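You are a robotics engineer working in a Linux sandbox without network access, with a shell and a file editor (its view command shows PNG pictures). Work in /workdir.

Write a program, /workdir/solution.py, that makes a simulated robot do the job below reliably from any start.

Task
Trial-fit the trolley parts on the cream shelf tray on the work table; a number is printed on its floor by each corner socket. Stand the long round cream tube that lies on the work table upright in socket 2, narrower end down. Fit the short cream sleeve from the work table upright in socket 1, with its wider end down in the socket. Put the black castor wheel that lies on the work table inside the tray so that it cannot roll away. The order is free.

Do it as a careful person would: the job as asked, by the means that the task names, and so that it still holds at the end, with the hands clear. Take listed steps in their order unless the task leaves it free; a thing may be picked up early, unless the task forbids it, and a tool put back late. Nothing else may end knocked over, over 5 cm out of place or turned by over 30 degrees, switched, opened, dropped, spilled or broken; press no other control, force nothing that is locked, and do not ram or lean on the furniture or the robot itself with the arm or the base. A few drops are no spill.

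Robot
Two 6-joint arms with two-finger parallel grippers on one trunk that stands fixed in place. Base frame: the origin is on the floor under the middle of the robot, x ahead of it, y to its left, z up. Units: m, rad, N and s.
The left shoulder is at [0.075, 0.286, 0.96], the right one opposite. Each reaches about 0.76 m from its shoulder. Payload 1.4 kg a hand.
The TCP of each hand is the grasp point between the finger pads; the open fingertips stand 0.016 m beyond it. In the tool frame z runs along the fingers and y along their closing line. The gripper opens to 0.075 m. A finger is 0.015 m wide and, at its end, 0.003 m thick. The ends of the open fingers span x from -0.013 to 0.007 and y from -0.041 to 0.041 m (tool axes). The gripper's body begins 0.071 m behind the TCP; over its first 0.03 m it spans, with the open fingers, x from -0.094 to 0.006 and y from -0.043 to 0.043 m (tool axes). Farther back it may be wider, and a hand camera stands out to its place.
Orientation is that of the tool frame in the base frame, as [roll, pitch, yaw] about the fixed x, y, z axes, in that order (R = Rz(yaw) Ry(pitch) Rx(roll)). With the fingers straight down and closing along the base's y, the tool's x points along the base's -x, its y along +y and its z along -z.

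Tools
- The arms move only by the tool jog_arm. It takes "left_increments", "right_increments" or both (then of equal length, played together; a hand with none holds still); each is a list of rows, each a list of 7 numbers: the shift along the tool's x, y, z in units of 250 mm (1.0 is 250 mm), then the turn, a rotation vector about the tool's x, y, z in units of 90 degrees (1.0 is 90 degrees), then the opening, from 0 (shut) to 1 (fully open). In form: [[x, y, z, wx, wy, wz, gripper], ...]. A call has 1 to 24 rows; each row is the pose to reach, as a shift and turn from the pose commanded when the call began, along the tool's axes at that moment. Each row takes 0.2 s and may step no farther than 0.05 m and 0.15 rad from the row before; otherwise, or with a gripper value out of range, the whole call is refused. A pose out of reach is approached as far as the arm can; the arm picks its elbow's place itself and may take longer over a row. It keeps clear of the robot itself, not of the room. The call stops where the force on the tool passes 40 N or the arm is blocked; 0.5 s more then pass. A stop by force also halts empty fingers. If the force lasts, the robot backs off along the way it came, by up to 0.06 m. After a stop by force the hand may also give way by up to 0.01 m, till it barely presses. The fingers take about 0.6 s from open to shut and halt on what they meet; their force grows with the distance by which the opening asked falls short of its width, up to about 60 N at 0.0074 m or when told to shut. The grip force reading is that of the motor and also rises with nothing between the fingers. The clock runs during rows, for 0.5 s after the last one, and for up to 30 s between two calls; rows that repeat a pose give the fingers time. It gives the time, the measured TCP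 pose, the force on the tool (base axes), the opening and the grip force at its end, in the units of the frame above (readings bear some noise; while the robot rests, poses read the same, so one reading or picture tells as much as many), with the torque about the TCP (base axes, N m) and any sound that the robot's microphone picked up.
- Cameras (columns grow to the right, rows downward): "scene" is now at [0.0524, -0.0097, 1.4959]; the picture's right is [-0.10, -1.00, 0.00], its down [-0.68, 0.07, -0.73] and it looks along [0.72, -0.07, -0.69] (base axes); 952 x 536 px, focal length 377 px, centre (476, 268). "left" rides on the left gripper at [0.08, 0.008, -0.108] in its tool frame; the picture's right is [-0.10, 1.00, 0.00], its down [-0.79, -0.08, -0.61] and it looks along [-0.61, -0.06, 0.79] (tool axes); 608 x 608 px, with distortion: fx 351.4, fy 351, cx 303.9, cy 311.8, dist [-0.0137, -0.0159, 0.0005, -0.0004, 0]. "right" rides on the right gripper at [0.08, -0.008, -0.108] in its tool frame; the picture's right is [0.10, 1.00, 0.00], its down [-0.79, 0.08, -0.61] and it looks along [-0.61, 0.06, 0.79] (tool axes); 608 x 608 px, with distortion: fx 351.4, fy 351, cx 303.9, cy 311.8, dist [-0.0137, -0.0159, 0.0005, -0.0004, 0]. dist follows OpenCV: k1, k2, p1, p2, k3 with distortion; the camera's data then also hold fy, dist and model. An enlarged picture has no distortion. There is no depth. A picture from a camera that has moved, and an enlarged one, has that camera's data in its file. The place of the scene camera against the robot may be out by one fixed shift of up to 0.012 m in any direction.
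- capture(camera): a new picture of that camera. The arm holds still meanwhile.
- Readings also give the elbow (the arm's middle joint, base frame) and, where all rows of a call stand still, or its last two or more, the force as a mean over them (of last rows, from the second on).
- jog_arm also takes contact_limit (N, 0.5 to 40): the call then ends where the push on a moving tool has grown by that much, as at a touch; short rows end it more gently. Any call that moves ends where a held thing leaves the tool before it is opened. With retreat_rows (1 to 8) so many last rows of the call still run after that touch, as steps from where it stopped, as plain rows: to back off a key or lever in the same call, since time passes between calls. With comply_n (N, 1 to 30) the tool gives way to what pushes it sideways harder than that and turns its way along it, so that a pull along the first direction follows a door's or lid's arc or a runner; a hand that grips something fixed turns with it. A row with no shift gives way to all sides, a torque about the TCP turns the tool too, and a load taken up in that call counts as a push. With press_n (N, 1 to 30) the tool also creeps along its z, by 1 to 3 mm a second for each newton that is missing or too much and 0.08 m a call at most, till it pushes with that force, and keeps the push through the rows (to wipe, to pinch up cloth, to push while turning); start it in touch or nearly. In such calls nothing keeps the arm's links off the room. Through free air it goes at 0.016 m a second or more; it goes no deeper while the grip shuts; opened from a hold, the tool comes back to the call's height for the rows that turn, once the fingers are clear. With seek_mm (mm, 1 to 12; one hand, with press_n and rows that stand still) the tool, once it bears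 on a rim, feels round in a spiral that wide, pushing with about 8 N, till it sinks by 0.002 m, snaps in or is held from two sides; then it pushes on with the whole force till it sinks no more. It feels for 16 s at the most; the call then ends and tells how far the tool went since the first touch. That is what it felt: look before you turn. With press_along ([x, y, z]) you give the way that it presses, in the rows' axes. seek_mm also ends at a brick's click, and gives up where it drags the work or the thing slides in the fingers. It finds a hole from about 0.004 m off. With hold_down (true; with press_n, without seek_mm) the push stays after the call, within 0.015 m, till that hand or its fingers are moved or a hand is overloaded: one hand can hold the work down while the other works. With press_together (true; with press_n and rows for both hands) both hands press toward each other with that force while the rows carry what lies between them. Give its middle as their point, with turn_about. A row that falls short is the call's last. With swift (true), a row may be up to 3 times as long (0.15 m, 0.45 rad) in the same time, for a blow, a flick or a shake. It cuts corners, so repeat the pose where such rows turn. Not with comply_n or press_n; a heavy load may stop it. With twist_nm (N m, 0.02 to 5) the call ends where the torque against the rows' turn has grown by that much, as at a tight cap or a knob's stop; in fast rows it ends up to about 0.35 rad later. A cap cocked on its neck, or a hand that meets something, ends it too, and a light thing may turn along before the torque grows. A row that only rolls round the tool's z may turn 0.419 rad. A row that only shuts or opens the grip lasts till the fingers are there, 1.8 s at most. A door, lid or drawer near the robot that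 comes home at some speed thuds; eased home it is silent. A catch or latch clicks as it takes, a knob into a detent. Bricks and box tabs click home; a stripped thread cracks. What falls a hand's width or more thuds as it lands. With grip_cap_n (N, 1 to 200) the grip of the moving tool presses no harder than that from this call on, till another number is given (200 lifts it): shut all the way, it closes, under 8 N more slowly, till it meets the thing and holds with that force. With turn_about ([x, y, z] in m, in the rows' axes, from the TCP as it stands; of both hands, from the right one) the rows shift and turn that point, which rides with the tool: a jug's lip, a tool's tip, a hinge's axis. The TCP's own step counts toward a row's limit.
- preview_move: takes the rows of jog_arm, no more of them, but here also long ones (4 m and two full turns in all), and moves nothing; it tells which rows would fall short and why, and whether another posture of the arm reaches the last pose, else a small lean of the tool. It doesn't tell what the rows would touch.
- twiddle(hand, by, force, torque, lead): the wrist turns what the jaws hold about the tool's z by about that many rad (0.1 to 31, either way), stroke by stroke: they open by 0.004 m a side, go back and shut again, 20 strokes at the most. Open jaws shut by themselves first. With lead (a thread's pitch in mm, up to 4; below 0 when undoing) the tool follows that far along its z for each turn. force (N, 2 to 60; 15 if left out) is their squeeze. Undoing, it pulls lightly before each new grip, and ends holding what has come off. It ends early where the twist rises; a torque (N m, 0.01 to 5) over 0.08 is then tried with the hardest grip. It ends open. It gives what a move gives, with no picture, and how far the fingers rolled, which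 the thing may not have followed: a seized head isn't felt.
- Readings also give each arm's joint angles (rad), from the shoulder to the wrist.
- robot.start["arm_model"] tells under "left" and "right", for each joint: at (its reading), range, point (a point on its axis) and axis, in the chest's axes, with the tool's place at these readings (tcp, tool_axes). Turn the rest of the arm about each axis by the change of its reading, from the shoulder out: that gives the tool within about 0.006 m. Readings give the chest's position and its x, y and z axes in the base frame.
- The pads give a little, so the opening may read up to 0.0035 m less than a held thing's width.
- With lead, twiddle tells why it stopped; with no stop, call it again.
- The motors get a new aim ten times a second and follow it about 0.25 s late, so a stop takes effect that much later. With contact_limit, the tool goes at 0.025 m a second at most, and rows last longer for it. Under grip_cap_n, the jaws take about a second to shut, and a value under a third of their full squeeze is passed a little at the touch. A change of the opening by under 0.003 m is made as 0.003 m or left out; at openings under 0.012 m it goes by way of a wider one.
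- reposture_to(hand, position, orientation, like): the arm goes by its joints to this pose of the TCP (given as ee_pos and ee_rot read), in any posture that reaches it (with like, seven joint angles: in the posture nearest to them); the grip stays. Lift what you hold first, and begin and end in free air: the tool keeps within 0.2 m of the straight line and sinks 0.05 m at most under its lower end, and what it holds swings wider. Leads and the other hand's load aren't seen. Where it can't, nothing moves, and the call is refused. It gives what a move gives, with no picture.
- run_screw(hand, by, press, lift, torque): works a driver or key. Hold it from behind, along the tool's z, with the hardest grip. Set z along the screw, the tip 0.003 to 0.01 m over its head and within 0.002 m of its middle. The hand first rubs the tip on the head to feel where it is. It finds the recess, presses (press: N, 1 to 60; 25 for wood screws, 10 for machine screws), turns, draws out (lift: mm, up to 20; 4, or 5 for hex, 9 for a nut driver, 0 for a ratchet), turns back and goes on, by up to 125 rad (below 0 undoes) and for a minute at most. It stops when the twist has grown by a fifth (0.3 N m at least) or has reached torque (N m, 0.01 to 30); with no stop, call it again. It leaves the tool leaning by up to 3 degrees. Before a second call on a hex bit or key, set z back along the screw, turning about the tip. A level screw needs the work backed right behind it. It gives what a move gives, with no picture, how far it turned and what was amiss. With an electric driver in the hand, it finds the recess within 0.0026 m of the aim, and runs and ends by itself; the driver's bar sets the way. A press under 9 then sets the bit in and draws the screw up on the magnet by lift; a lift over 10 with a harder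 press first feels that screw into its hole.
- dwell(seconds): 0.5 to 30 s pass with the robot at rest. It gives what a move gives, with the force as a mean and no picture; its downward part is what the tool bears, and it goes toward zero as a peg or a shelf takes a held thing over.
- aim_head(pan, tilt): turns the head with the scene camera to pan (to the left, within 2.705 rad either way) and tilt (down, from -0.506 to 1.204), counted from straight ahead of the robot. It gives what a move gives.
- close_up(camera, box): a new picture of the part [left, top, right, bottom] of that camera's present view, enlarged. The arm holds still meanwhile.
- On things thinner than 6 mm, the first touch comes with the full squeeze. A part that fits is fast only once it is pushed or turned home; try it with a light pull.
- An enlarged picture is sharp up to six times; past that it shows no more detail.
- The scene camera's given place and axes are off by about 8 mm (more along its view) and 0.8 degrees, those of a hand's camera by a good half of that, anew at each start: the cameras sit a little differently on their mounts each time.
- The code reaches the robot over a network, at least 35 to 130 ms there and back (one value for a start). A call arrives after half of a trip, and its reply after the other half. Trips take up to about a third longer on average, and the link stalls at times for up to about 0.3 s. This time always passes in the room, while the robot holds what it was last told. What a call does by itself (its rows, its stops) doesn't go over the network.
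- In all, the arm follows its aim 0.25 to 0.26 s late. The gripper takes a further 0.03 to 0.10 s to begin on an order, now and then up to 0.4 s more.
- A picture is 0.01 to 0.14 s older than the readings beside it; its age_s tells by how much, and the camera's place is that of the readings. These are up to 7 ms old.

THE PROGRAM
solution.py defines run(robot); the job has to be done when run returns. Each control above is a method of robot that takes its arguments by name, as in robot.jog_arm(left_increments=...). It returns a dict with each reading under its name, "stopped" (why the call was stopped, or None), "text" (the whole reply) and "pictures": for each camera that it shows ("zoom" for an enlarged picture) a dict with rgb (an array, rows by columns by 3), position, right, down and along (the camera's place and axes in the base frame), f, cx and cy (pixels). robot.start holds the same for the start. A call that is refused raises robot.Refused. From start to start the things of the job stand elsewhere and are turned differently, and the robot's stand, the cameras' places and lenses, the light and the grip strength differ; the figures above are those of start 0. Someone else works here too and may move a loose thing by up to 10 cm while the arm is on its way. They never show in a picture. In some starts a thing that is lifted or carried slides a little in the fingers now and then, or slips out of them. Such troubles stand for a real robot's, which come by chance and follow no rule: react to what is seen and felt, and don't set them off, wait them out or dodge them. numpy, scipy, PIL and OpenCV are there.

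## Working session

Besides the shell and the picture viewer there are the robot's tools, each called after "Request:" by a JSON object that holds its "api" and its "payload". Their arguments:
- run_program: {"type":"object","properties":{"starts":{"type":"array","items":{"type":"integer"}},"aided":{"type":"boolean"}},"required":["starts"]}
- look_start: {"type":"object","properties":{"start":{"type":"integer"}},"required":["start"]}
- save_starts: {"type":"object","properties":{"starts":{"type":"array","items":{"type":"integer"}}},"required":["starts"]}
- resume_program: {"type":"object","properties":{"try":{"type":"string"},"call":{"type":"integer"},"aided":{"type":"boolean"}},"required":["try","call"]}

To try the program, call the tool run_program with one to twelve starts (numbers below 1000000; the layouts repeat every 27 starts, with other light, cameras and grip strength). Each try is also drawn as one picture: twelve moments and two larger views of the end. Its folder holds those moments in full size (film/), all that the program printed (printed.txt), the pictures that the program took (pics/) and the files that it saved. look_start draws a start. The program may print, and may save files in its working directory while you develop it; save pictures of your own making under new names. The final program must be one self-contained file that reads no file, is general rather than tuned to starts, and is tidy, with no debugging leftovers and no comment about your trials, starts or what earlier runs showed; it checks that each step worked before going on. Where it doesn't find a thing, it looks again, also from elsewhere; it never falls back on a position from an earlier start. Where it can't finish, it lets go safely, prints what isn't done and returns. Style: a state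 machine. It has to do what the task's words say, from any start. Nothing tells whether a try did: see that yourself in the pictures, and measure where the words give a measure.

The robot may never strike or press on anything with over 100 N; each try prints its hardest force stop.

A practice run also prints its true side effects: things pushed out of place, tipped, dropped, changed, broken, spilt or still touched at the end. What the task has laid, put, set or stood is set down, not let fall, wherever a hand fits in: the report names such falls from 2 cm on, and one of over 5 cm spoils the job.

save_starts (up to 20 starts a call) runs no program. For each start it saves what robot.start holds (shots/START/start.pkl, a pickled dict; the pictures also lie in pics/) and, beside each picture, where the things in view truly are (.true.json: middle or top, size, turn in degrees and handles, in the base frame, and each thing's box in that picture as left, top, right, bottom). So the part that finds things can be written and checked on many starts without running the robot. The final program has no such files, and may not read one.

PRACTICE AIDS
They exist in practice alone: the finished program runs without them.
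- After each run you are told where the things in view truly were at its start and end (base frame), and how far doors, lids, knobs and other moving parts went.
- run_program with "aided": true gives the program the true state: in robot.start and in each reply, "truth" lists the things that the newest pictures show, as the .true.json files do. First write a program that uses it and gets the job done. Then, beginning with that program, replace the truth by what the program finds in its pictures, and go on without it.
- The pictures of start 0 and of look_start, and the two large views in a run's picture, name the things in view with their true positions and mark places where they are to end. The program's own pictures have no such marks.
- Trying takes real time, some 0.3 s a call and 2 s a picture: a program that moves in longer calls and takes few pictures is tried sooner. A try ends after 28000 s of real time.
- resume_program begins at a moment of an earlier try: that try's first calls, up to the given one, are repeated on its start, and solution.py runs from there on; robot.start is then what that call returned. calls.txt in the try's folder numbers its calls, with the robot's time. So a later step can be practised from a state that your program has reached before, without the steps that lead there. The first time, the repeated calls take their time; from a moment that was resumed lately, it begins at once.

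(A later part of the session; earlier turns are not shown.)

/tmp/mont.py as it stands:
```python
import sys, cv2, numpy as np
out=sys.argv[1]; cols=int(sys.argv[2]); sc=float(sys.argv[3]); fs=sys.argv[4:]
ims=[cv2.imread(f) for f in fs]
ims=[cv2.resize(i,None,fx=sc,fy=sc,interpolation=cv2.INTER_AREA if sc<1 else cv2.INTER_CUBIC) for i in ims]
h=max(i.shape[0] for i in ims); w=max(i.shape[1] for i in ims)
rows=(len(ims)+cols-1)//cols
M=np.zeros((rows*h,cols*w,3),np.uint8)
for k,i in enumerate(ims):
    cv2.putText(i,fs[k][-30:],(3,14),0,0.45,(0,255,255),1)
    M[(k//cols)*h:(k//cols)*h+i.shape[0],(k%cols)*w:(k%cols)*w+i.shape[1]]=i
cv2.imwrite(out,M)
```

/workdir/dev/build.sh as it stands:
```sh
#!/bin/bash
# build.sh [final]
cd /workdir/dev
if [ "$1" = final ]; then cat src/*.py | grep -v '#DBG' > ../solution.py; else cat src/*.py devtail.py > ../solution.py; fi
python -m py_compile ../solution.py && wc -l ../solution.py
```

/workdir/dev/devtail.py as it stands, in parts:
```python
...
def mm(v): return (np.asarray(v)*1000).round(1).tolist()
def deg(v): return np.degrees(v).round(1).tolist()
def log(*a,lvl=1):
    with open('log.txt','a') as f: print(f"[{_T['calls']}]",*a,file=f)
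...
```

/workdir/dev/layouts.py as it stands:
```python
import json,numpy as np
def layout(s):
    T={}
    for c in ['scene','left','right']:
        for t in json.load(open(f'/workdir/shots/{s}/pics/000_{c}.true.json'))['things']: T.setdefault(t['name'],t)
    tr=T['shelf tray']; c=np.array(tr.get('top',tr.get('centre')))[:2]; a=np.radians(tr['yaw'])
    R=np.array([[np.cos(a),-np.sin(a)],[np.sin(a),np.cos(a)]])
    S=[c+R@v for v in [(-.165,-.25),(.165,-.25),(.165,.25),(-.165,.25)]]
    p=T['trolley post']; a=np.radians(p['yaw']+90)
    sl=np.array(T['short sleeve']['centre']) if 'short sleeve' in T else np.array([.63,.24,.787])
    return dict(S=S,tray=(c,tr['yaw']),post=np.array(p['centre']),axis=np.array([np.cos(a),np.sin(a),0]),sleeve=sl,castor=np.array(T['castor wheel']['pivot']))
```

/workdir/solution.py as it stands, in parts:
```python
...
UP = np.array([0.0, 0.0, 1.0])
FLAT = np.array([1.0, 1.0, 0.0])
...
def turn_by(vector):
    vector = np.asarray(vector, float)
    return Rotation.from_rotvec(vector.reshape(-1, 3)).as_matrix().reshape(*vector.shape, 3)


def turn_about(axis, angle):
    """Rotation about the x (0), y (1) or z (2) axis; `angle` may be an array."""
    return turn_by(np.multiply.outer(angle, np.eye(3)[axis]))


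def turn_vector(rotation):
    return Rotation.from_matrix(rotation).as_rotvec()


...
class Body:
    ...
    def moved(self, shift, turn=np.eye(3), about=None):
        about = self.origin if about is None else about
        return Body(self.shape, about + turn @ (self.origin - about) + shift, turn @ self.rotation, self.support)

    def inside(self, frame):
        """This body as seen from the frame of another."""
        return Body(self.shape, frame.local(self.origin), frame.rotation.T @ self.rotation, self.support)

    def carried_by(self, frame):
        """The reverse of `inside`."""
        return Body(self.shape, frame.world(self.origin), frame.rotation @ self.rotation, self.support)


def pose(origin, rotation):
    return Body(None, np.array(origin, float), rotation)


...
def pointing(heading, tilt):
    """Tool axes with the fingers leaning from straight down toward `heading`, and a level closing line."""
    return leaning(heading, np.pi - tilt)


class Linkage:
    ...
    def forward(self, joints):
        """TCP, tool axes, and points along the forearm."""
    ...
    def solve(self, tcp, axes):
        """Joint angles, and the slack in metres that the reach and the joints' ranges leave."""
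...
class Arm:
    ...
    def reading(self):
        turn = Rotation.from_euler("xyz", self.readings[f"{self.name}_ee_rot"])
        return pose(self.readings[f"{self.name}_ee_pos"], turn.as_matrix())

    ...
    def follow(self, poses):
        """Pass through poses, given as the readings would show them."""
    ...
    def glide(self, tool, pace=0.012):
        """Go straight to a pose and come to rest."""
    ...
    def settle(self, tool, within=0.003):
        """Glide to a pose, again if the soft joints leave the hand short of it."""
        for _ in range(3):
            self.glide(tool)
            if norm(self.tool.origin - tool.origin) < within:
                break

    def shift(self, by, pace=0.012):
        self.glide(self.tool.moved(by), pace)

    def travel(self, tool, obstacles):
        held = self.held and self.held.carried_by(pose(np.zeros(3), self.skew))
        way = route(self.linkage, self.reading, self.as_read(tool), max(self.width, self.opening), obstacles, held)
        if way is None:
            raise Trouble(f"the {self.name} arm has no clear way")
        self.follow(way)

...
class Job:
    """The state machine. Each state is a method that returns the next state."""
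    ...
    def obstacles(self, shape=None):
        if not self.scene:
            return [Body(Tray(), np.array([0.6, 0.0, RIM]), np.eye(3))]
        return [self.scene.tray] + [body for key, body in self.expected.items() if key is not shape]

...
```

```bash
cd /workdir; wc -l dev/src/*
grep -v creep runs/008_start12/log.txt | cut -c1-190 | awk '/== SURVEY/{n++} n<=5' | head -120; grep creep runs/008_start12/log.txt | head -8
```

```text
   63 dev/src/00_head.py
  191 dev/src/10_shapes.py
  231 dev/src/20_vision.py
  245 dev/src/30_survey.py
  133 dev/src/40_kinematics.py
  199 dev/src/50_plan.py
  138 dev/src/60_arm.py
  268 dev/src/70_job.py
 1468 total
[0] calib left ([-1.2, -0.9, 6.7], 0.8)
[0] calib right ([5.5, 4.3, -5.4], 0.73)
[0] == SURVEY
[19] tray [628.6, 174.9, 805.0] -8.7 0.87 {1: 0, 2: 1, 3: 2, 4: 3} pulled [0.0, 0.0, 0.0] true [0.635, 0.168, 0.771]
[19]    castor wheel [364.8, 953.5, 792.9] q 0.57 lean 68.1 head -147.8 err [96.8, 1258.5, 3.9] None  
[19]    short sleeve [251.6, 390.9, 787.0] q 0.71 lean 0.3 head 63.1 err [-6.4, 6.9, 0.0] 0  [-176.2, 438.0, -45.0]
[19]    trolley post [445.2, -263.4, 777.9] q 0.78 lean 90.4 head -34.0 err [-6.8, 7.6, 0.9] 90  [-449.7, -71.2, -26.0]
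[19] == CHOOSE
[19] move short sleeve left [0.04 0.61 0.   1.  ] [427.8, -47.3, 795.0] True
[19] == PICK
[23]   sight Round (0.03, [-46.5, 27.5, -9.3], [-0.0, 0.1, 0.0])
[23] == RECOVER
[25] == SURVEY
[79] tray [630.2, 177.2, 805.0] -8.7 0.85 {1: 0, 2: 1, 3: 2, 4: 3} pulled [0.0, 0.0, 0.0] true [0.635, 0.168, 0.771]
[79]    castor wheel [260.2, -294.3, 793.2] q 0.66 lean 30.4 head 31.9 err [-7.8, 10.7, 4.2] None  
[79]    short sleeve [220.1, 315.4, 787.1] q 0.72 lean 0.3 head 44.7 err [-6.9, 6.4, 0.1] 0  [-209.3, 360.3, -44.9]
[79]    trolley post [445.2, -263.3, 778.1] q 0.78 lean 90.4 head -34.0 err [-6.8, 7.7, 1.1] 90  [-451.4, -73.5, -25.8]
[79] == CHOOSE
[79] move castor wheel right [0.   0.26 0.   1.  ] [530.0, 35.0, 803.1] False
[79] == PICK
[83]   sight Round (0.84, [5.3, -10.2, 3.4], [-1.8, 1.6, 0.5])
[83]   off 0.08 [3.2, -7.9, 4.7] [-2.0, 1.8, -0.4]
[85]   sight Round (0.74, [1.5, -0.4, -0.5], [0.4, 0.5, -0.1])
[85]   off 0.035 [1.2, -2.0, 0.9] [0.0, 0.4, -0.1]
[87]   sight Round (0.65, [0.6, 0.2, 0.7], [0.2, -0.4, -0.1])
[87]   off 0 [1.1, -0.3, 0.3] [0.4, -0.2, 0.2]
[90]   held (0.49, [-1.6, -0.3, 0.7], [0.1, -1.3, -0.0]) 0.0507
[90]   held (0.51, [-1.9, -0.3, 0.9], [0.1, -1.6, -0.0]) 0.0507
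[90] == SET_DOWN
[93]   held (0.49, [-4.0, -1.4, 1.0], [1.2, -4.3, -0.3]) 0.0507
[93]   held (0.49, [-4.0, -1.4, 1.0], [1.2, -4.3, -0.3]) 0.0507
[95]   down [1.9, 1.0, 14.3] [-0.8, 0.0, 1.6]
[96]   down [2.4, 1.3, 6.2] [-0.7, 0.9, 2.1]
[97]   down [1.5, 0.3, -4.1] [-2.3, -1.7, 1.7]
[98]   down [4.3, 2.4, -6.6] [-4.8, -2.9, 2.0]
[99]   down [8.1, 5.0, -6.9] [-3.6, -1.7, 4.2]
[99] == RELEASE
[102] == SURVEY
[120] tray [628.3, 174.7, 805.0] -8.7 0.87 {1: 0, 2: 1, 3: 2, 4: 3} pulled [0.0, 0.0, 0.0] true [0.635, 0.168, 0.771]
[120]    castor wheel [363.6, 953.3, 793.0] q 0.55 lean 67.2 head -146.0 err [-216.4, 928.3, -4.0] None  
[120]    short sleeve [220.2, 315.4, 787.2] q 0.7 lean 0.3 head 41.0 err [-6.8, 6.4, 0.2] 0  [-207.3, 362.7, -44.8]
[120]    trolley post [445.1, -263.3, 778.3] q 0.79 lean 90.4 head -34.0 err [-6.9, 7.7, 1.3] 90  [-449.4, -70.8, -25.6]
[120] == CHOOSE
[120] move short sleeve right [0.04 0.79 0.   1.  ] [427.3, -47.4, 795.0] True
[120] == PICK
[125]   sight Round (0.76, [-1.4, 0.9, -10.5], [-1.8, -1.0, 1.8])
[125]   off 0.08 [1.3, -0.7, -7.2] [-2.3, -1.1, 1.5]
[127]   sight Round (0.77, [-0.1, 2.9, -0.9], [-0.1, -0.7, 0.1])
[127]   off 0.035 [3.3, 3.4, -0.5] [-0.5, -0.3, 0.7]
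[129]   sight Round (0.75, [-0.0, 1.4, -1.2], [-0.0, 0.2, 0.0])
[129]   off 0 [0.0, 1.5, 0.1] [0.4, 0.4, 0.1]
[132]   held (0.73, [25.9, -0.5, 25.0], [-0.4, -0.9, 0.4]) 0.03
[132] == FIT
[137]   held (0.82, [25.8, -0.6, 25.0], [0.3, -0.3, -0.2]) 0.03
[137]   sight Tray (0.69, [0.1, -11.2, 5.5], [0.3, 2.2, -0.3])
[137]   miss [-43.2, -12.9, 47.4] [1.8, -2.9, 0.0] skew [2.8, -2.4, -2.0] [2.5, 1.4, 1.4]
[139]   held (0.75, [25.9, -0.7, 25.2], [0.1, 0.8, -0.1]) 0.03
[139]   sight Tray (0.86, [1.5, 2.0, -5.4], [-0.6, -1.8, 0.6])
[139]   miss [5.2, -2.1, 16.0] [-2.1, 1.7, 0.0] skew [3.4, -0.5, -2.5] [-1.1, 0.3, 0.3]
[141]   held (0.76, [25.4, -0.7, 24.6], [-0.0, -2.6, 0.0]) 0.03
[141]   sight Tray (0.8, [-0.0, 0.4, -0.3], [-0.1, 0.1, 0.1])
[141]   miss [-0.6, -2.3, 11.2] [0.4, -1.2, 0.0] skew [3.5, -0.6, -2.6] [3.1, 1.8, -2.1]
[143]   held (0.66, [25.2, -0.7, 24.1], [-0.3, -1.6, 0.2]) 0.03
[143]   sight Tray (0.83, [-0.1, 1.2, -0.0], [-0.0, 0.1, 0.0])
[143]   miss [0.1, -1.5, 16.4] [1.4, -1.9, 0.0] skew [3.5, -0.7, -2.6] [-0.1, -0.3, -2.8]
[145]   held (0.76, [25.9, -0.8, 25.2], [0.3, 4.1, -0.3]) 0.03
[145]   sight Tray (0.85, [0.4, 0.6, 0.2], [0.3, -0.1, -0.2])
[145]   miss [2.8, 0.3, 25.4] [-1.6, 2.8, 0.0] skew [3.3, -0.6, -2.3] [-4.4, -4.1, 0.3]
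[147]   held (0.77, [25.4, -0.7, 24.6], [-0.0, -2.7, -0.0]) 0.03
[147]   sight Tray (0.82, [-0.2, -0.5, -0.3], [-0.1, 0.1, 0.1])
[147]   miss [-1.8, 0.6, 13.6] [0.7, -1.2, 0.0] skew [3.4, -0.7, -2.5] [2.5, 1.1, -0.6]
[149]   held (0.75, [25.2, -0.7, 24.5], [-0.1, -0.6, 0.1]) 0.03
[149]   sight Tray (0.84, [0.3, -0.6, 0.5], [0.0, 0.0, -0.0])
[149]   miss [-1.1, 1.0, 14.3] [1.1, -1.5, 0.0] skew [3.4, -0.8, -2.4] [-3.1, -2.4, 0.9]
[151]   held (0.77, [25.9, -0.8, 25.2], [0.2, 3.3, -0.2]) 0.03
[151]   sight Tray (0.82, [0.1, -1.0, -0.3], [-0.0, -0.0, 0.0])
[151]   miss [1.3, 2.5, 7.7] [-1.6, 2.4, 0.0] skew [3.4, -0.8, -2.5] [-3.4, -1.8, 0.5]
[153]   held (0.71, [24.8, -0.6, 24.4], [-0.3, -4.0, 0.3]) 0.03
[153]   sight Tray (0.81, [-0.5, 0.1, -0.1], [0.2, 1.0, -0.1])
[153]   miss [-1.9, -0.6, 0.5] [2.3, -2.9, 0.0] skew [3.2, -1.8, -2.4] [3.4, 2.4, -1.4]
[155]   held (0.79, [25.7, -0.7, 25.2], [0.2, 3.2, -0.2]) 0.03
[155]   sight Tray (0.83, [0.3, 0.8, -0.1], [0.1, -1.3, -0.1])
[155]   miss [0.7, -0.0, 12.6] [-1.9, 3.2, 0.0] skew [3.1, -0.5, -2.2] [-5.3, -3.0, -0.7]
[157]   held (0.56, [25.2, -0.8, 23.4], [-0.5, -4.8, 0.5]) 0.03
[157]   sight Tray (0.79, [-0.3, 0.3, 0.1], [-0.2, 0.5, 0.2])
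[157]   miss [-2.0, -1.7, 4.3] [2.5, -3.2, 0.0] skew [3.3, -0.9, -2.4] [3.3, 2.7, -1.2]
[159]   held (0.78, [25.7, -0.8, 25.1], [0.5, 4.7, -0.5]) 0.03
[159]   sight Tray (0.82, [0.8, 0.4, -0.3], [0.0, -0.2, -0.0])
[159]   miss [4.0, 1.1, 9.5] [-2.0, 2.7, 0.0] skew [3.3, -0.8, -2.4] [-4.0, -2.3, -0.4]
[161]   held (0.61, [25.2, -0.8, 23.8], [-0.3, -3.9, 0.3]) 0.03
[161]   sight Tray (0.82, [-0.5, 0.5, 0.4], [-0.0, 0.2, 0.0])
[161]   miss [1.4, -1.0, 1.8] [1.8, -3.0, 0.0] skew [3.3, -1.0, -2.4] [-0.2, -0.2, 1.9]
[163]   held (0.77, [25.7, -0.7, 25.1], [0.3, 4.0, -0.3]) 0.03
[163]   sight Tray (0.81, [0.3, 0.3, 0.1], [0.1, -0.1, -0.1])
[163]   miss [0.9, -0.5, 5.8] [-1.9, 2.3, 0.0] skew [3.2, -0.9, -2.3] [-3.0, -1.6, 0.6]
[165]   held (0.56, [22.8, -0.9, 20.8], [0.2, -0.5, -0.2]) 0.03
[165]   sight Tray (0.75, [-0.4, -0.2, -0.1], [-0.1, -0.1, 0.1])
[165]   miss [-1.7, -1.6, 3.0] [-1.0, 0.4, 0.0] skew [3.4, -0.8, -2.4] [3.0, 2.4, -0.3]
[167]   held (0.72, [22.9, -0.6, 25.5], [-0.3, -5.0, 0.3]) 0.03
[167]   sight Tray (0.8, [0.1, -0.7, 0.2], [0.1, 0.1, -0.1])
[167]   miss [0.9, 1.5, -1.1] [2.6, -3.9, 0.0] skew [3.2, -0.9, -2.3] [0.1, -0.3, 0.6]
[168]   in [0.8, 1.9, -5.6] [0.6, 0.3, 2.1]
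[169]   in [1.2, 1.9, -14.0] [-0.6, -0.4, 3.0]
[170]   in [3.7, 3.3, -15.9] [-1.6, -1.2, 6.2]
[171]   held (0.76, [24.4, -0.5, 25.1], [-0.1, 2.5, 0.1]) 0.03
[171] == RELEASE
[174] == SURVEY
[241] tray [631.2, 177.2, 805.0] -8.7 0.81 {1: 0, 2: 1, 3: 2, 4: 3} pulled [0.0, 0.0, 0.0] true [0.637, 0.17, 0.771]
[241]    castor wheel NOT FOUND {'name': 'castor wheel', 'centre': [0.593, 0.021, 0.797], 'moves': 'turns', 'axis': [0.82, -0.57, 0.0], 'pivot': [0.583, 0.028, 0.797], 'now': 58.7, 'shut_ope
[241]    short sleeve [430.3, -44.5, 813.3] q 0.7 lean 0.7 head -3.9 err [-5.7, 6.5, -1.7] 1 DONE [-0.1, 0.4, -18.7]
[241]    trolley post [445.1, -263.3, 778.2] q 0.79 lean 90.4 head -34.0 err [-6.9, 7.7, 1.2] 90  [-452.2, -73.3, -25.6]
[241] == CHOOSE
[241] move long tube right [0.06 1.22 0.   1.  ] [756.3, -95.0, 795.0] True
[241] == PICK
[245]   sight Round (0.92, [-8.4, -4.0, -4.9], [-0.6, 0.1, 1.5])
[245]   off 0.08 [-7.5, 0.3, -5.1] [-1.4, 0.4, 1.4]
[247]   sight Round (0.9, [-0.6, 2.7, -0.1], [-0.0, -0.1, 0.1])
[247]   off 0.035 [0.1, 0.9, 1.5] [0.3, 0.8, 0.3]
[249]   sight Round (0.87, [0.0, 2.1, 0.2], [0.1, -0.1, -0.2])
[249]   off 0 [-1.6, 0.2, 1.2] [0.1, -0.3, -0.2]
[23]    creep [-0.2, -1.0, 0.1]
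[83]    creep [0.5, 0.1, 0.5]
[85]    creep [0.2, 0.3, 0.3]
[87]    creep [-0.0, 0.2, 0.1]
[90]    creep [0.2, -0.1, 0.3]
[93]    creep [0.0, 0.1, -0.2]
[101]    creep [-0.1, -0.1, -0.3]
[125]    creep [-0.2, 0.5, 0.1]
```

```bash
cd /workdir; grep -v creep runs/008_start12/log.txt | cut -c1-170 | sed -n '121,400p' | grep -v 'sight Tray' | head -70; cd runs/008_start12/snap; python - <<'E'
import cv2,glob,numpy as np
fs=[glob.glob(f'{n:03d}_*')[0] for n in (141,143,145,155,157,165)]
ims=[cv2.resize(cv2.imread(f)[150:620,280:660],None,fx=1.3,fy=1.3) for f in fs]
cv2.imwrite('/tmp/m1.png',np.vstack([np.hstack(ims[:3]),np.hstack(ims[3:])]))
E
```

```text
[252]   held (0.88, [48.1, -0.8, 22.1], [0.0, 0.2, -0.1]) 0.034
[252] == FIT
[256]   held (0.84, [48.3, -0.8, 21.7], [0.0, 0.5, -0.1]) 0.034
[256]   miss [-41.9, -2.5, 39.0] [-0.6, 0.5, 0.0] skew [3.8, -0.4, -3.8] [1.4, -0.4, 2.0]
[258]   held (0.89, [48.3, -0.9, 21.7], [0.0, 0.1, -0.1]) 0.034
[258]   miss [-2.4, 2.9, 15.2] [-0.6, 0.1, 0.0] skew [3.9, -0.2, -3.9] [-9.1, -2.4, -0.1]
[260]   held (0.83, [48.4, -0.9, 21.7], [0.0, 0.1, -0.0]) 0.034
[260]   miss [-1.6, -0.7, 5.2] [-0.3, 0.7, 0.0] skew [3.8, -0.3, -3.9] [-8.2, -2.0, 0.3]
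[262]   held (0.85, [48.3, -0.8, 21.8], [0.0, 0.1, 0.0]) 0.034
[262]   miss [3.1, 1.0, 10.7] [0.3, -0.7, 0.0] skew [3.9, -0.2, -4.0] [0.2, 0.1, 1.6]
[264]   held (0.77, [51.6, -1.0, 22.0], [0.1, 1.4, -0.3]) 0.034
[264]   miss [0.4, -0.1, -0.5] [-0.3, 0.5, 0.0] skew [3.8, -0.8, -3.9] [-0.2, 0.0, 1.3]
[265]   in [0.0, 0.1, -11.7] [-0.3, 0.0, 1.1]
[266]   in [-0.6, -0.1, -18.3] [-2.5, -0.4, 2.0]
[267]   in [1.9, 0.1, -19.1] [-6.4, -1.9, 3.1]
[268]   held (0.93, [51.7, -1.1, 21.7], [0.0, 0.5, -0.1]) 0.034
[268] == RELEASE
[271] == SURVEY
[372] tray [632.5, 177.2, 805.0] -8.5 0.72 {1: 0, 2: 1, 3: 2, 4: 3} pulled [0.0, 0.0, 0.0] true [0.638, 0.17, 0.771]
[372]    castor wheel NOT FOUND {'name': 'castor wheel', 'centre': [0.575, 0.034, 0.797], 'moves': 'turns', 'axis': [0.83, -0.57, 0.0], 'pivot': [0.585, 0.028, 0.797], 'n
[372]    short sleeve [432.0, -45.4, 814.3] q 0.67 lean 0.6 head 12.5 err [-6.0, 6.6, -0.7] 1 DONE [-0.8, 0.4, -17.7]
[372]    trolley post [747.5, -97.1, 956.9] q 0.56 lean 1.7 head -114.3 err [-8.5, 7.9, -2.1] 3  [-9.4, 1.7, -18.1]
[372] == CHOOSE
[372] move long tube right [0.06 1.22 0.   1.  ] [758.9, -94.3, 795.0] True
[372] == PICK
[376]   sight Round (0.58, [-2.8, -17.6, 6.5], [0.5, -1.1, -1.4])
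[376]   off 0.08 [-3.4, -16.7, 8.1] [0.4, -2.0, -1.6]
[380]   sight Round (0.84, [-3.4, -1.7, 3.4], [0.0, -1.3, -0.0])
[380]   off 0.035 [-4.1, -1.6, 1.9] [0.1, -1.6, 0.0]
[383]   sight Round (0.74, [-2.1, 5.9, 1.3], [-0.1, 0.2, 0.2])
[383]   off 0 [-3.1, 6.5, 1.7] [-0.2, 0.1, 0.4]
[385]   sight Round (0.67, [0.3, 0.5, -0.7], [-0.0, 0.2, 0.1])
[385]   off 0 [1.9, 0.8, -1.3] [0.3, 0.4, 0.1]
[388]   held (0.87, [50.4, -0.4, 15.7], [-0.0, -0.8, 0.1]) 0.034
[388] == FIT
[393]   held (0.86, [50.4, -0.4, 15.7], [0.0, 0.4, -0.1]) 0.034
[393]   miss [-36.1, 0.7, 39.2] [-1.1, -1.4, 0.0] skew [3.8, -0.2, -4.0] [-3.3, -0.3, 0.1]
[395]   held (0.86, [50.4, -0.4, 15.7], [-0.0, -0.3, 0.1]) 0.034
[395]   miss [-1.6, 1.0, 14.4] [-0.2, -0.2, 0.0] skew [3.8, -0.1, -3.9] [-9.4, -2.0, 0.4]
[397]   held (0.85, [50.4, -0.5, 15.7], [0.0, 0.1, -0.0]) 0.034
[397]   miss [0.7, 0.4, 8.1] [0.0, 0.1, -0.0] skew [3.8, -0.3, -3.9] [-16.6, -4.9, 1.2]
[399]   held (0.88, [50.5, -0.5, 15.7], [0.0, 0.2, -0.0]) 0.034
[399]   miss [-0.1, 0.2, 3.2] [0.0, 0.2, -0.0] skew [3.8, -0.3, -3.8] [9.3, 1.9, -1.5]
[400]   in [0.3, 0.3, -10.0] [0.6, 0.7, 1.2]
[401]   in [-0.0, 0.7, -15.8] [-7.7, -1.9, 2.0]
[402]   in [2.4, 1.2, -16.3] [-6.4, -1.4, 2.4]
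[403]   held (0.79, [54.8, -0.4, 17.1], [0.0, 0.1, -0.0]) 0.0337
[403] == RELEASE
[406] == SURVEY
[480] tray [630.4, 176.9, 805.0] -8.9 0.73 {1: 0, 2: 1, 3: 2, 4: 3} pulled [0.0, 0.0, 0.0] true [0.636, 0.17, 0.771]
[480]    castor wheel NOT FOUND {'name': 'castor wheel', 'centre': [0.572, 0.035, 0.797], 'moves': 'turns', 'axis': [0.82, -0.57, 0.0], 'pivot': [0.582, 0.028, 0.797], 'n
[480]    short sleeve [445.0, -44.3, 776.5] q 0.69 lean 88.3 head -12.0 err [11.0, 6.7, -38.5] 2  [-10.1, 5.9, -29.3]
[480]    trolley post [747.3, -97.1, 959.5] q 0.8 lean 2.7 head -168.7 err [-6.7, 6.9, -0.5] 3 DONE [0.4, 0.1, -15.3]
[480] == CHOOSE
[480] == FINISH
```

View /tmp/m1.png

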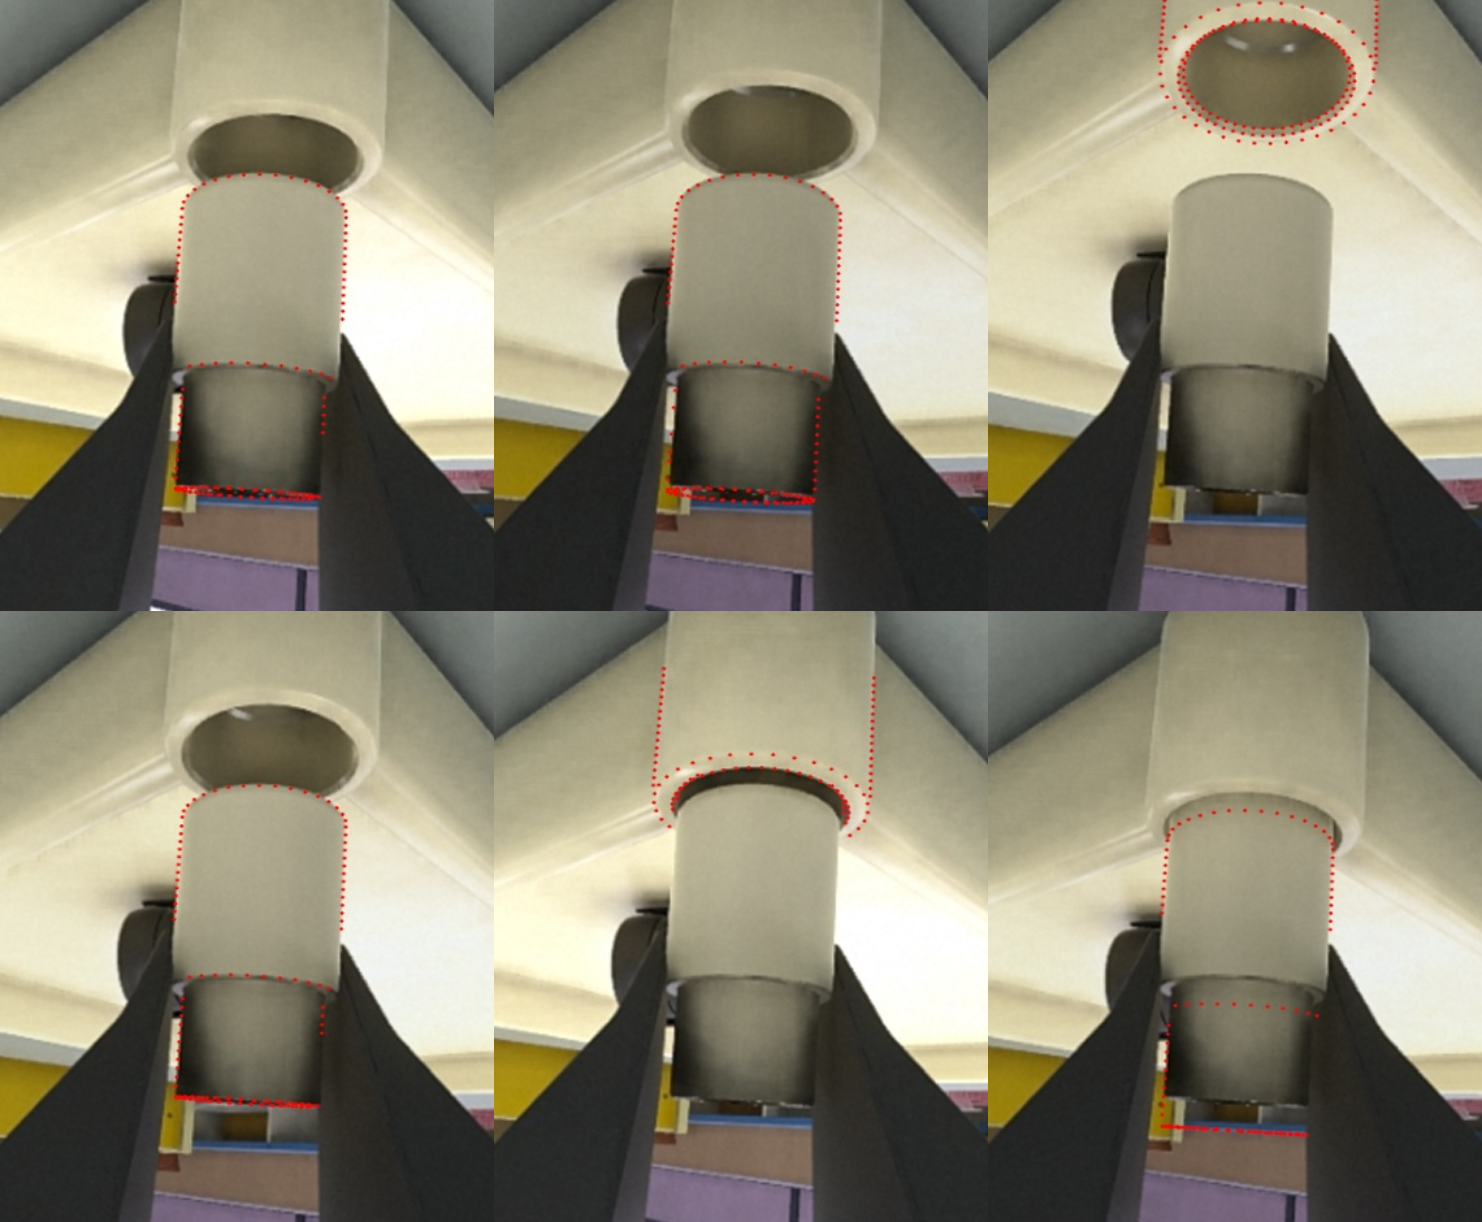

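```bash
cd /workdir; grep -v creep runs/008_start22/log.txt | cut -c1-150 | grep -E 'sight|held|castor|off|calib|TEXT' | awk 'NR<=42'; cd runs/008_start22/snap; ls | tr '\n' ' '
```

```text
[0] calib left ([0.4, 2.4, -7.6], 0.86)
[0] calib right ([1.2, 5.0, -5.1], 0.78)
[55]    castor wheel [268.2, 614.6, 793.8] q 0.65 lean 32.5 head 128.7 err [-149.8, 969.6, 4.8] None  
[55] move castor wheel left [0.   0.26 0.   1.  ] [600.0, 70.0, 803.4] False
[58]   sight Round (0.53, [11.5, 2.7, 11.9], [-9.1, -8.5, 2.5])
[112]    castor wheel [268.2, 614.4, 793.7] q 0.65 lean 32.5 head 128.8 err [-149.8, 969.4, 4.7] None  
[112] move castor wheel left [0.   0.26 0.   1.  ] [600.0, 70.0, 803.4] False
[115]   sight Round (0.5, [16.2, 5.9, -1.2], [-9.0, -7.4, 2.5])
[169]    castor wheel [268.1, 614.9, 793.8] q 0.64 lean 32.5 head 128.8 err [-149.9, 969.9, 4.8] None  
[169] move castor wheel left [0.   0.26 0.   1.  ] [600.0, 70.0, 803.4] False
[172]   sight Round (0.56, [12.6, 4.1, 14.8], [-9.5, -5.3, 2.7])
[172]   off 0.08 [23.2, -15.3, 15.7] [-9.2, -4.2, 2.5]
[174]   sight Round (0.33, [6.1, 1.1, -8.9], [-1.6, 0.0, 0.4])
[228]    castor wheel [268.2, 614.6, 793.8] q 0.66 lean 32.2 head 129.1 err [-149.8, 969.6, 4.8] None  
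[228] move castor wheel left [0.   0.26 0.   1.  ] [600.0, 70.0, 803.4] False
[231]   sight Round (0.55, [25.5, -4.4, 8.1], [-3.8, -3.1, 1.1])
[231]   off 0.08 [32.0, -16.5, 9.2] [-3.4, -2.3, 0.9]
[233]   sight Round (0.44, [1.2, -7.7, -9.4], [-5.1, -5.6, 1.4])
[253]    castor wheel [422.1, -347.3, 792.0] q 0.61 lean 30.2 head 32.8 err [4.1, 7.7, 3.0] None  
[253] move castor wheel right [0.   1.31 0.   1.  ] [600.0, 0.0, 803.0] False
[257]   sight Round (0.72, [-0.1, -11.4, -16.3], [1.0, -2.4, -3.7])
[257]   off 0.08 [5.1, -6.7, -14.8] [0.2, -2.5, -3.9]
[259]   sight Round (0.59, [-3.1, -0.2, -1.7], [0.0, 0.6, -0.1])
[259]   off 0.035 [-3.1, 0.3, -1.9] [0.2, 0.7, -0.2]
[263]   sight Round (0.59, [3.2, 1.2, 2.7], [0.1, 1.3, -0.5])
[263]   off 0 [5.7, 3.5, 2.7] [-0.1, 1.4, -0.3]
[265]   sight Round (0.61, [0.0, 0.5, 0.4], [-0.1, -0.3, 0.2])
[265]   off 0 [-0.9, 1.0, 2.0] [-0.3, -0.3, -0.1]
[267] TEXT t: 220.9
[285]    castor wheel [430.5, -175.8, 784.1] q 0.72 lean 1.2 head 39.8 err [4.5, 7.2, 3.1] None  
[285] move castor wheel right [0.   0.52 0.   1.  ] [530.0, -35.0, 794.0] False
[289]   sight Round (0.75, [2.8, 0.7, -0.4], [0.4, -1.5, -0.2])
[289]   off 0.08 [4.4, 5.5, 7.6] [-0.6, -1.9, -1.0]
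[291]   sight Round (0.7, [-1.4, 0.5, -0.6], [0.2, -0.1, -0.1])
[291]   off 0.035 [-3.1, 1.4, -0.1] [0.2, -0.0, 0.5]
[293]   sight Round (0.58, [-1.3, 1.4, -0.5], [0.5, -1.0, -0.3])
[293]   off 0 [1.1, 0.1, -1.5] [0.9, -0.6, -0.5]
[296]   held (0.52, [-2.6, -1.2, 1.3], [0.4, -1.1, -0.2]) 0.0477
[296]   held (0.52, [-2.6, -1.2, 1.3], [0.4, -1.1, -0.2]) 0.0477
[299]   held (0.38, [-1.1, -1.2, -0.1], [-0.0, -0.9, -0.0]) 0.0477
[299]   held (0.4, [-3.6, -4.6, -5.0], [0.0, -12.2, -0.3]) 0.0477
[320]    castor wheel [535.1, -35.7, 798.9] q 0.77 lean 1.2 head -6.4 err [1.1, 6.3, 6.9] None DONE 
058_1.jpg 115_2.jpg 172_3.jpg 174_4.jpg 231_5.jpg 233_6.jpg 257_7.jpg 259_8.jpg 263_9.jpg 265_0.jpg 289_1.jpg 291_2.jpg 293_3.jpg 296_4.jpg 296_5.jpg 299_6.jpg 299_7.jpg 324_8.jpg 348_9.jpg 372_0.jpg 396_1.jpg 420_2.jpg 444_3.jpg 463_4.jpg 487_5.jpg 511_6.jpg 535_7.jpg 
```

```bash
cd /workdir; grep -A12 '\[267\] TEXT' runs/008_start22/log.txt | cut -c1-250 | head -8; tail -22 runs/008_start22/log.txt | grep -E 'sleeve|sight' | cut -c1-200; cd runs/008_start22/snap; python /tmp/mont.py /tmp/m1.png 3 0.55 058_1.jpg 265_0.jpg 293_3.jpg 324_8.jpg 535_7.jpg ../../008_start12/snap/093*
```

```text
[267] TEXT t: 220.9
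left_ee_pos: [0.0084, 0.5352, 1.0212]
left_ee_rot: [2.89, 0.232, -1.427]
left_contact_force: [0.3, 0.0, -1.1]
left_ft_torque: [-0.01, -0.01, -0.03]
left_width: 0.075
left_gripper_force: 0.2
left_joint angles: [-1.618, -0.141, 0.0, 1.796, 1.279, 1.843, 0.098]
[511]   sight Round (0.72, [13.9, -35.9, -19.0], [9.9, 9.0, -10.0])
[531]    short sleeve [594.2, 296.8, 787.6] q 0.76 lean 0.2 head 8.6 err [7.2, 5.8, 0.6] 0  [162.2, 96.8, -44.4]
[531] move short sleeve left [0.04 0.79 0.   1.  ] [431.9, 200.0, 795.0] True
[535]   sight Round (0.73, [12.5, -36.2, -20.0], [9.6, 9.4, -9.6])
[550]    short sleeve [594.2, 296.8, 787.5] q 0.75 lean 0.2 head 8.4 err [7.2, 5.8, 0.5] 0  [162.2, 96.8, -44.5]
```

View /tmp/m1.png

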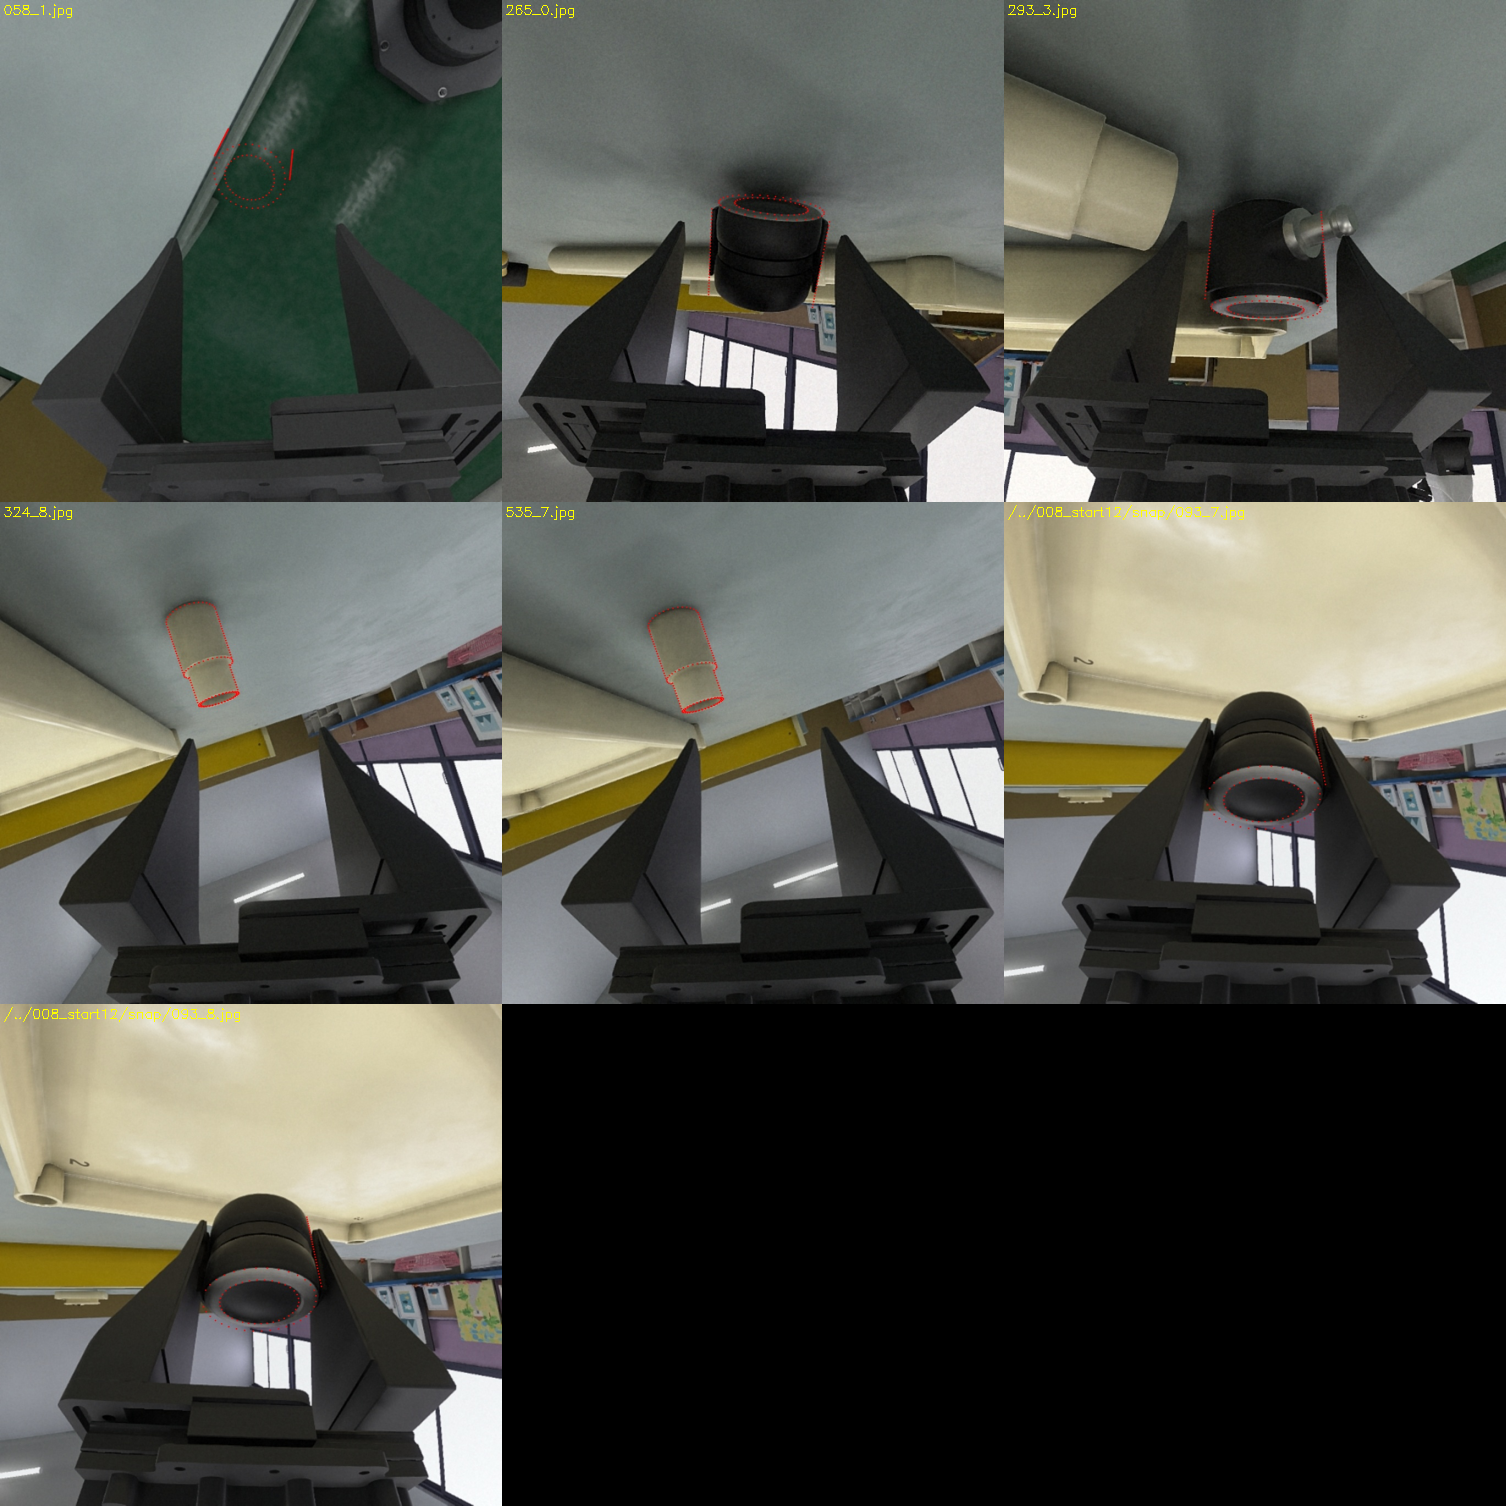

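```bash
cd /workdir; grep -A30 '\[267\] TEXT' runs/008_start22/log.txt | grep -E 'right_w|right_g|stop|left the' | cut -c1-250; sed -n '264,268p' runs/008_start22/calls.txt
cd dev; cat > x6.py <<'E'
def _run(robot):
    job=Job(robot); rng=np.random.default_rng(1)
    other=job.arms[0]; other.travel(other.linkage.rest,job.obstacles())
    arm=job.arms[1]; L=arm.linkage
    def q(): return np.delete(arm.readings['right_joint angles'],2)
    def exc(target,kind):
        start=arm.reading
        if kind=='plain': return arm.glide(target,0.006)
        if kind=='vert': top=target.moved(0.015*UP)
        else:
            q0=L.solve(target.origin,target.rotation)[0]; q1=L.solve(target.origin+0.012*UP,target.rotation)[0]
            d=q1-q0; d=d+np.where(d>=0,1,-1)*np.array([.003,.008,.012,.012,.012,.012])
            top=pose(*L.forward(q0+d)[:2])
        st=top.inside(target); tv=turn_vector(st.rotation)
        arm.follow([top,top]+[pose(k*st.origin,turn_by(k*tv)).carried_by(target) for k in (.7,.45,.25,.1,0,0)])
    for r,tilt in ((0.72,70),(0.38,66),(0.55,45)):
        P=pose(L.base*FLAT+Rz0(0.3)@[r,0,0.93],pointing(0.3,np.radians(tilt)))
        arm.travel(P,job.obstacles()); arm.settle(P)
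        for kind in ('plain','vert','joint'):
            exc(P,kind); E=[];A=[];D=[]
            for i in range(8):
                t=pose(arm.reading.origin+rng.normal(0,0.0015,3),turn_by(rng.normal(0,0.005,3))@P.rotation)
                exc(t,kind); E.append(arm.reading.origin-t.origin); A.append(turn_vector(arm.reading.rotation@t.rotation.T))
                if i%4==3:
                    a=arm.reading; arm.shift(-0.008*UP,0.003); D.append(mm(arm.reading.origin-a.origin)); exc(P,kind)
            log(r,kind,'rms',mm(np.sqrt(np.mean(np.square(E),0))),deg(np.sqrt(np.mean(np.square(A),0))),'descent',D)
        out=[]
        for j in range(6):
            q0=L.solve(arm.reading.origin,arm.reading.rotation)[0]; e=np.eye(6)[j]; qs=[]
            for k in (0.06,-0.12,0.12):
                qa=L.solve(arm.reading.origin,arm.reading.rotation)[0]
                arm.follow([pose(*L.forward(qa+k*e*f)[:2]) for f in (.25,.5,.7,.85,.95,1,1)]); qs.append((k-(L.solve(arm.reading.origin,arm.reading.rotation)[0]-qa)[j]))
            out.append(round(float(qs[2]-qs[1])/2*1000,1)); arm.settle(P)
        log(r,'lost motion mrad',out)
def Rz0(a): return turn_about(2,a)
E
cat src/*.py devtail.py x6.py > ../solution.py
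```

```text
right_width: 0.0
right_gripper_force: 39.6
264 217.2 s jog_arm
265 217.2 s capture
266 218.8 s jog_arm
267 220.9 s jog_arm
268 222.1 s jog_arm
```

Request:
{"api": "run_program", "payload": {"starts": [22,12]}}

```text
start 22: the program ran to its end; ended at 402 s after 223 calls; force stops 0; side effects: none; picture: runs/009_start22/film.png
truly, at the start (base frame, m): trolley post middle [0.602, -0.321, 0.777], turned -124.0 degrees; shelf tray socket number 2 top [0.432, -0.139, 0.785], turned -89.0 degrees; castor middle [0.446, -0.335, 0.768], turned 140.0 degrees; shelf tray top [0.678, 0.032, 0.771], turned -89.0 degrees; short sleeve middle [0.587, 0.291, 0.787], turned 45.0 degrees; shelf tray socket number 1 top [0.424, 0.191, 0.785], turned -89.0 degrees; castor wheel middle [0.423, -0.352, 0.799], turned to 57.9 degrees (shut 0.0, open 360.0); castor wheel middle [0.413, -0.359, 0.778], turned to 58.6 degrees (shut 0.0, open 360.0); castor swivel middle [0.424, -0.35, 0.784], turned to -8.3 degrees (shut 0.0, open 360.0)
truly, at the end (base frame, m): trolley post middle [0.602, -0.321, 0.777], turned -124.0 degrees; shelf tray socket number 2 top [0.432, -0.139, 0.785], turned -89.0 degrees; castor middle [0.446, -0.335, 0.768], turned 140.0 degrees; shelf tray top [0.678, 0.032, 0.771], turned -89.0 degrees; short sleeve middle [0.587, 0.291, 0.787], turned 45.0 degrees; shelf tray socket number 1 top [0.424, 0.191, 0.785], turned -89.0 degrees; shelf tray middle [0.678, 0.032, 0.783], turned -89.0 degrees; castor wheel middle [0.423, -0.352, 0.799], turned to 57.9 degrees (shut 0.0, open 360.0); castor swivel middle [0.424, -0.35, 0.784], turned to -8.3 degrees (shut 0.0, open 360.0); castor wheel middle [0.413, -0.359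, 0.778], turned to 58.6 degrees (shut 0.0, open 360.0)
truly, parts that move: castor wheel turns from 0 (shut) to 360 (open) degrees: 57.9 at the start, 57.9 to 58.6 on the way, 58.6 at the end; castor swivel turns from 0 (shut) to 360 (open) degrees: -8.3 at the start, -8.3 to -8.3 on the way, -8.3 at the end; castor wheel turns from 0 (shut) to 360 (open) degrees: 57.9 at the start, 57.9 to 57.9 on the way, 57.9 at the end

start 12: the program ran to its end; ended at 403 s after 218 calls; force stops 0; side effects: none; picture: runs/009_start12/film.png
truly, at the start (base frame, m): trolley post middle [0.452, -0.271, 0.777], turned -124.0 degrees; shelf tray socket number 2 top [0.76, -0.104, 0.785], turned -9.0 degrees; castor middle [0.296, -0.285, 0.768], turned 140.0 degrees; shelf tray top [0.635, 0.168, 0.771], turned -9.0 degrees; short sleeve middle [0.258, 0.384, 0.787], turned -43.0 degrees; shelf tray socket number 1 top [0.434, -0.054, 0.785], turned -9.0 degrees; castor wheel middle [0.273, -0.302, 0.799], turned to 57.9 degrees (shut 0.0, open 360.0); castor wheel middle [0.263, -0.309, 0.778], turned to 58.6 degrees (shut 0.0, open 360.0); castor swivel middle [0.274, -0.3, 0.784], turned to -8.3 degrees (shut 0.0, open 360.0); shelf tray middle [0.635, 0.168, 0.783], turned -9.0 degrees
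truly, at the end (base frame, m): trolley post middle [0.452, -0.271, 0.777], turned -124.0 degrees; shelf tray socket number 2 top [0.76, -0.104, 0.785], turned -9.0 degrees; castor middle [0.296, -0.285, 0.768], turned 140.0 degrees; shelf tray top [0.635, 0.168, 0.771], turned -9.0 degrees; short sleeve middle [0.258, 0.384, 0.787], turned -43.0 degrees; shelf tray socket number 1 top [0.434, -0.054, 0.785], turned -9.0 degrees; shelf tray middle [0.635, 0.168, 0.783], turned -9.0 degrees; castor wheel middle [0.273, -0.302, 0.799], turned to 57.9 degrees (shut 0.0, open 360.0); castor swivel middle [0.274, -0.3, 0.784], turned to -8.3 degrees (shut 0.0, open 360.0); castor wheel middle [0.263, -0.309, 0.778], turned to 58.6 degrees (shut 0.0, open 360.0)
truly, parts that move: castor wheel turns from 0 (shut) to 360 (open) degrees: 57.9 at the start, 57.9 to 58.6 on the way, 58.6 at the end; castor swivel turns from 0 (shut) to 360 (open) degrees: -8.3 at the start, -8.3 to -8.3 on the way, -8.3 at the end
```

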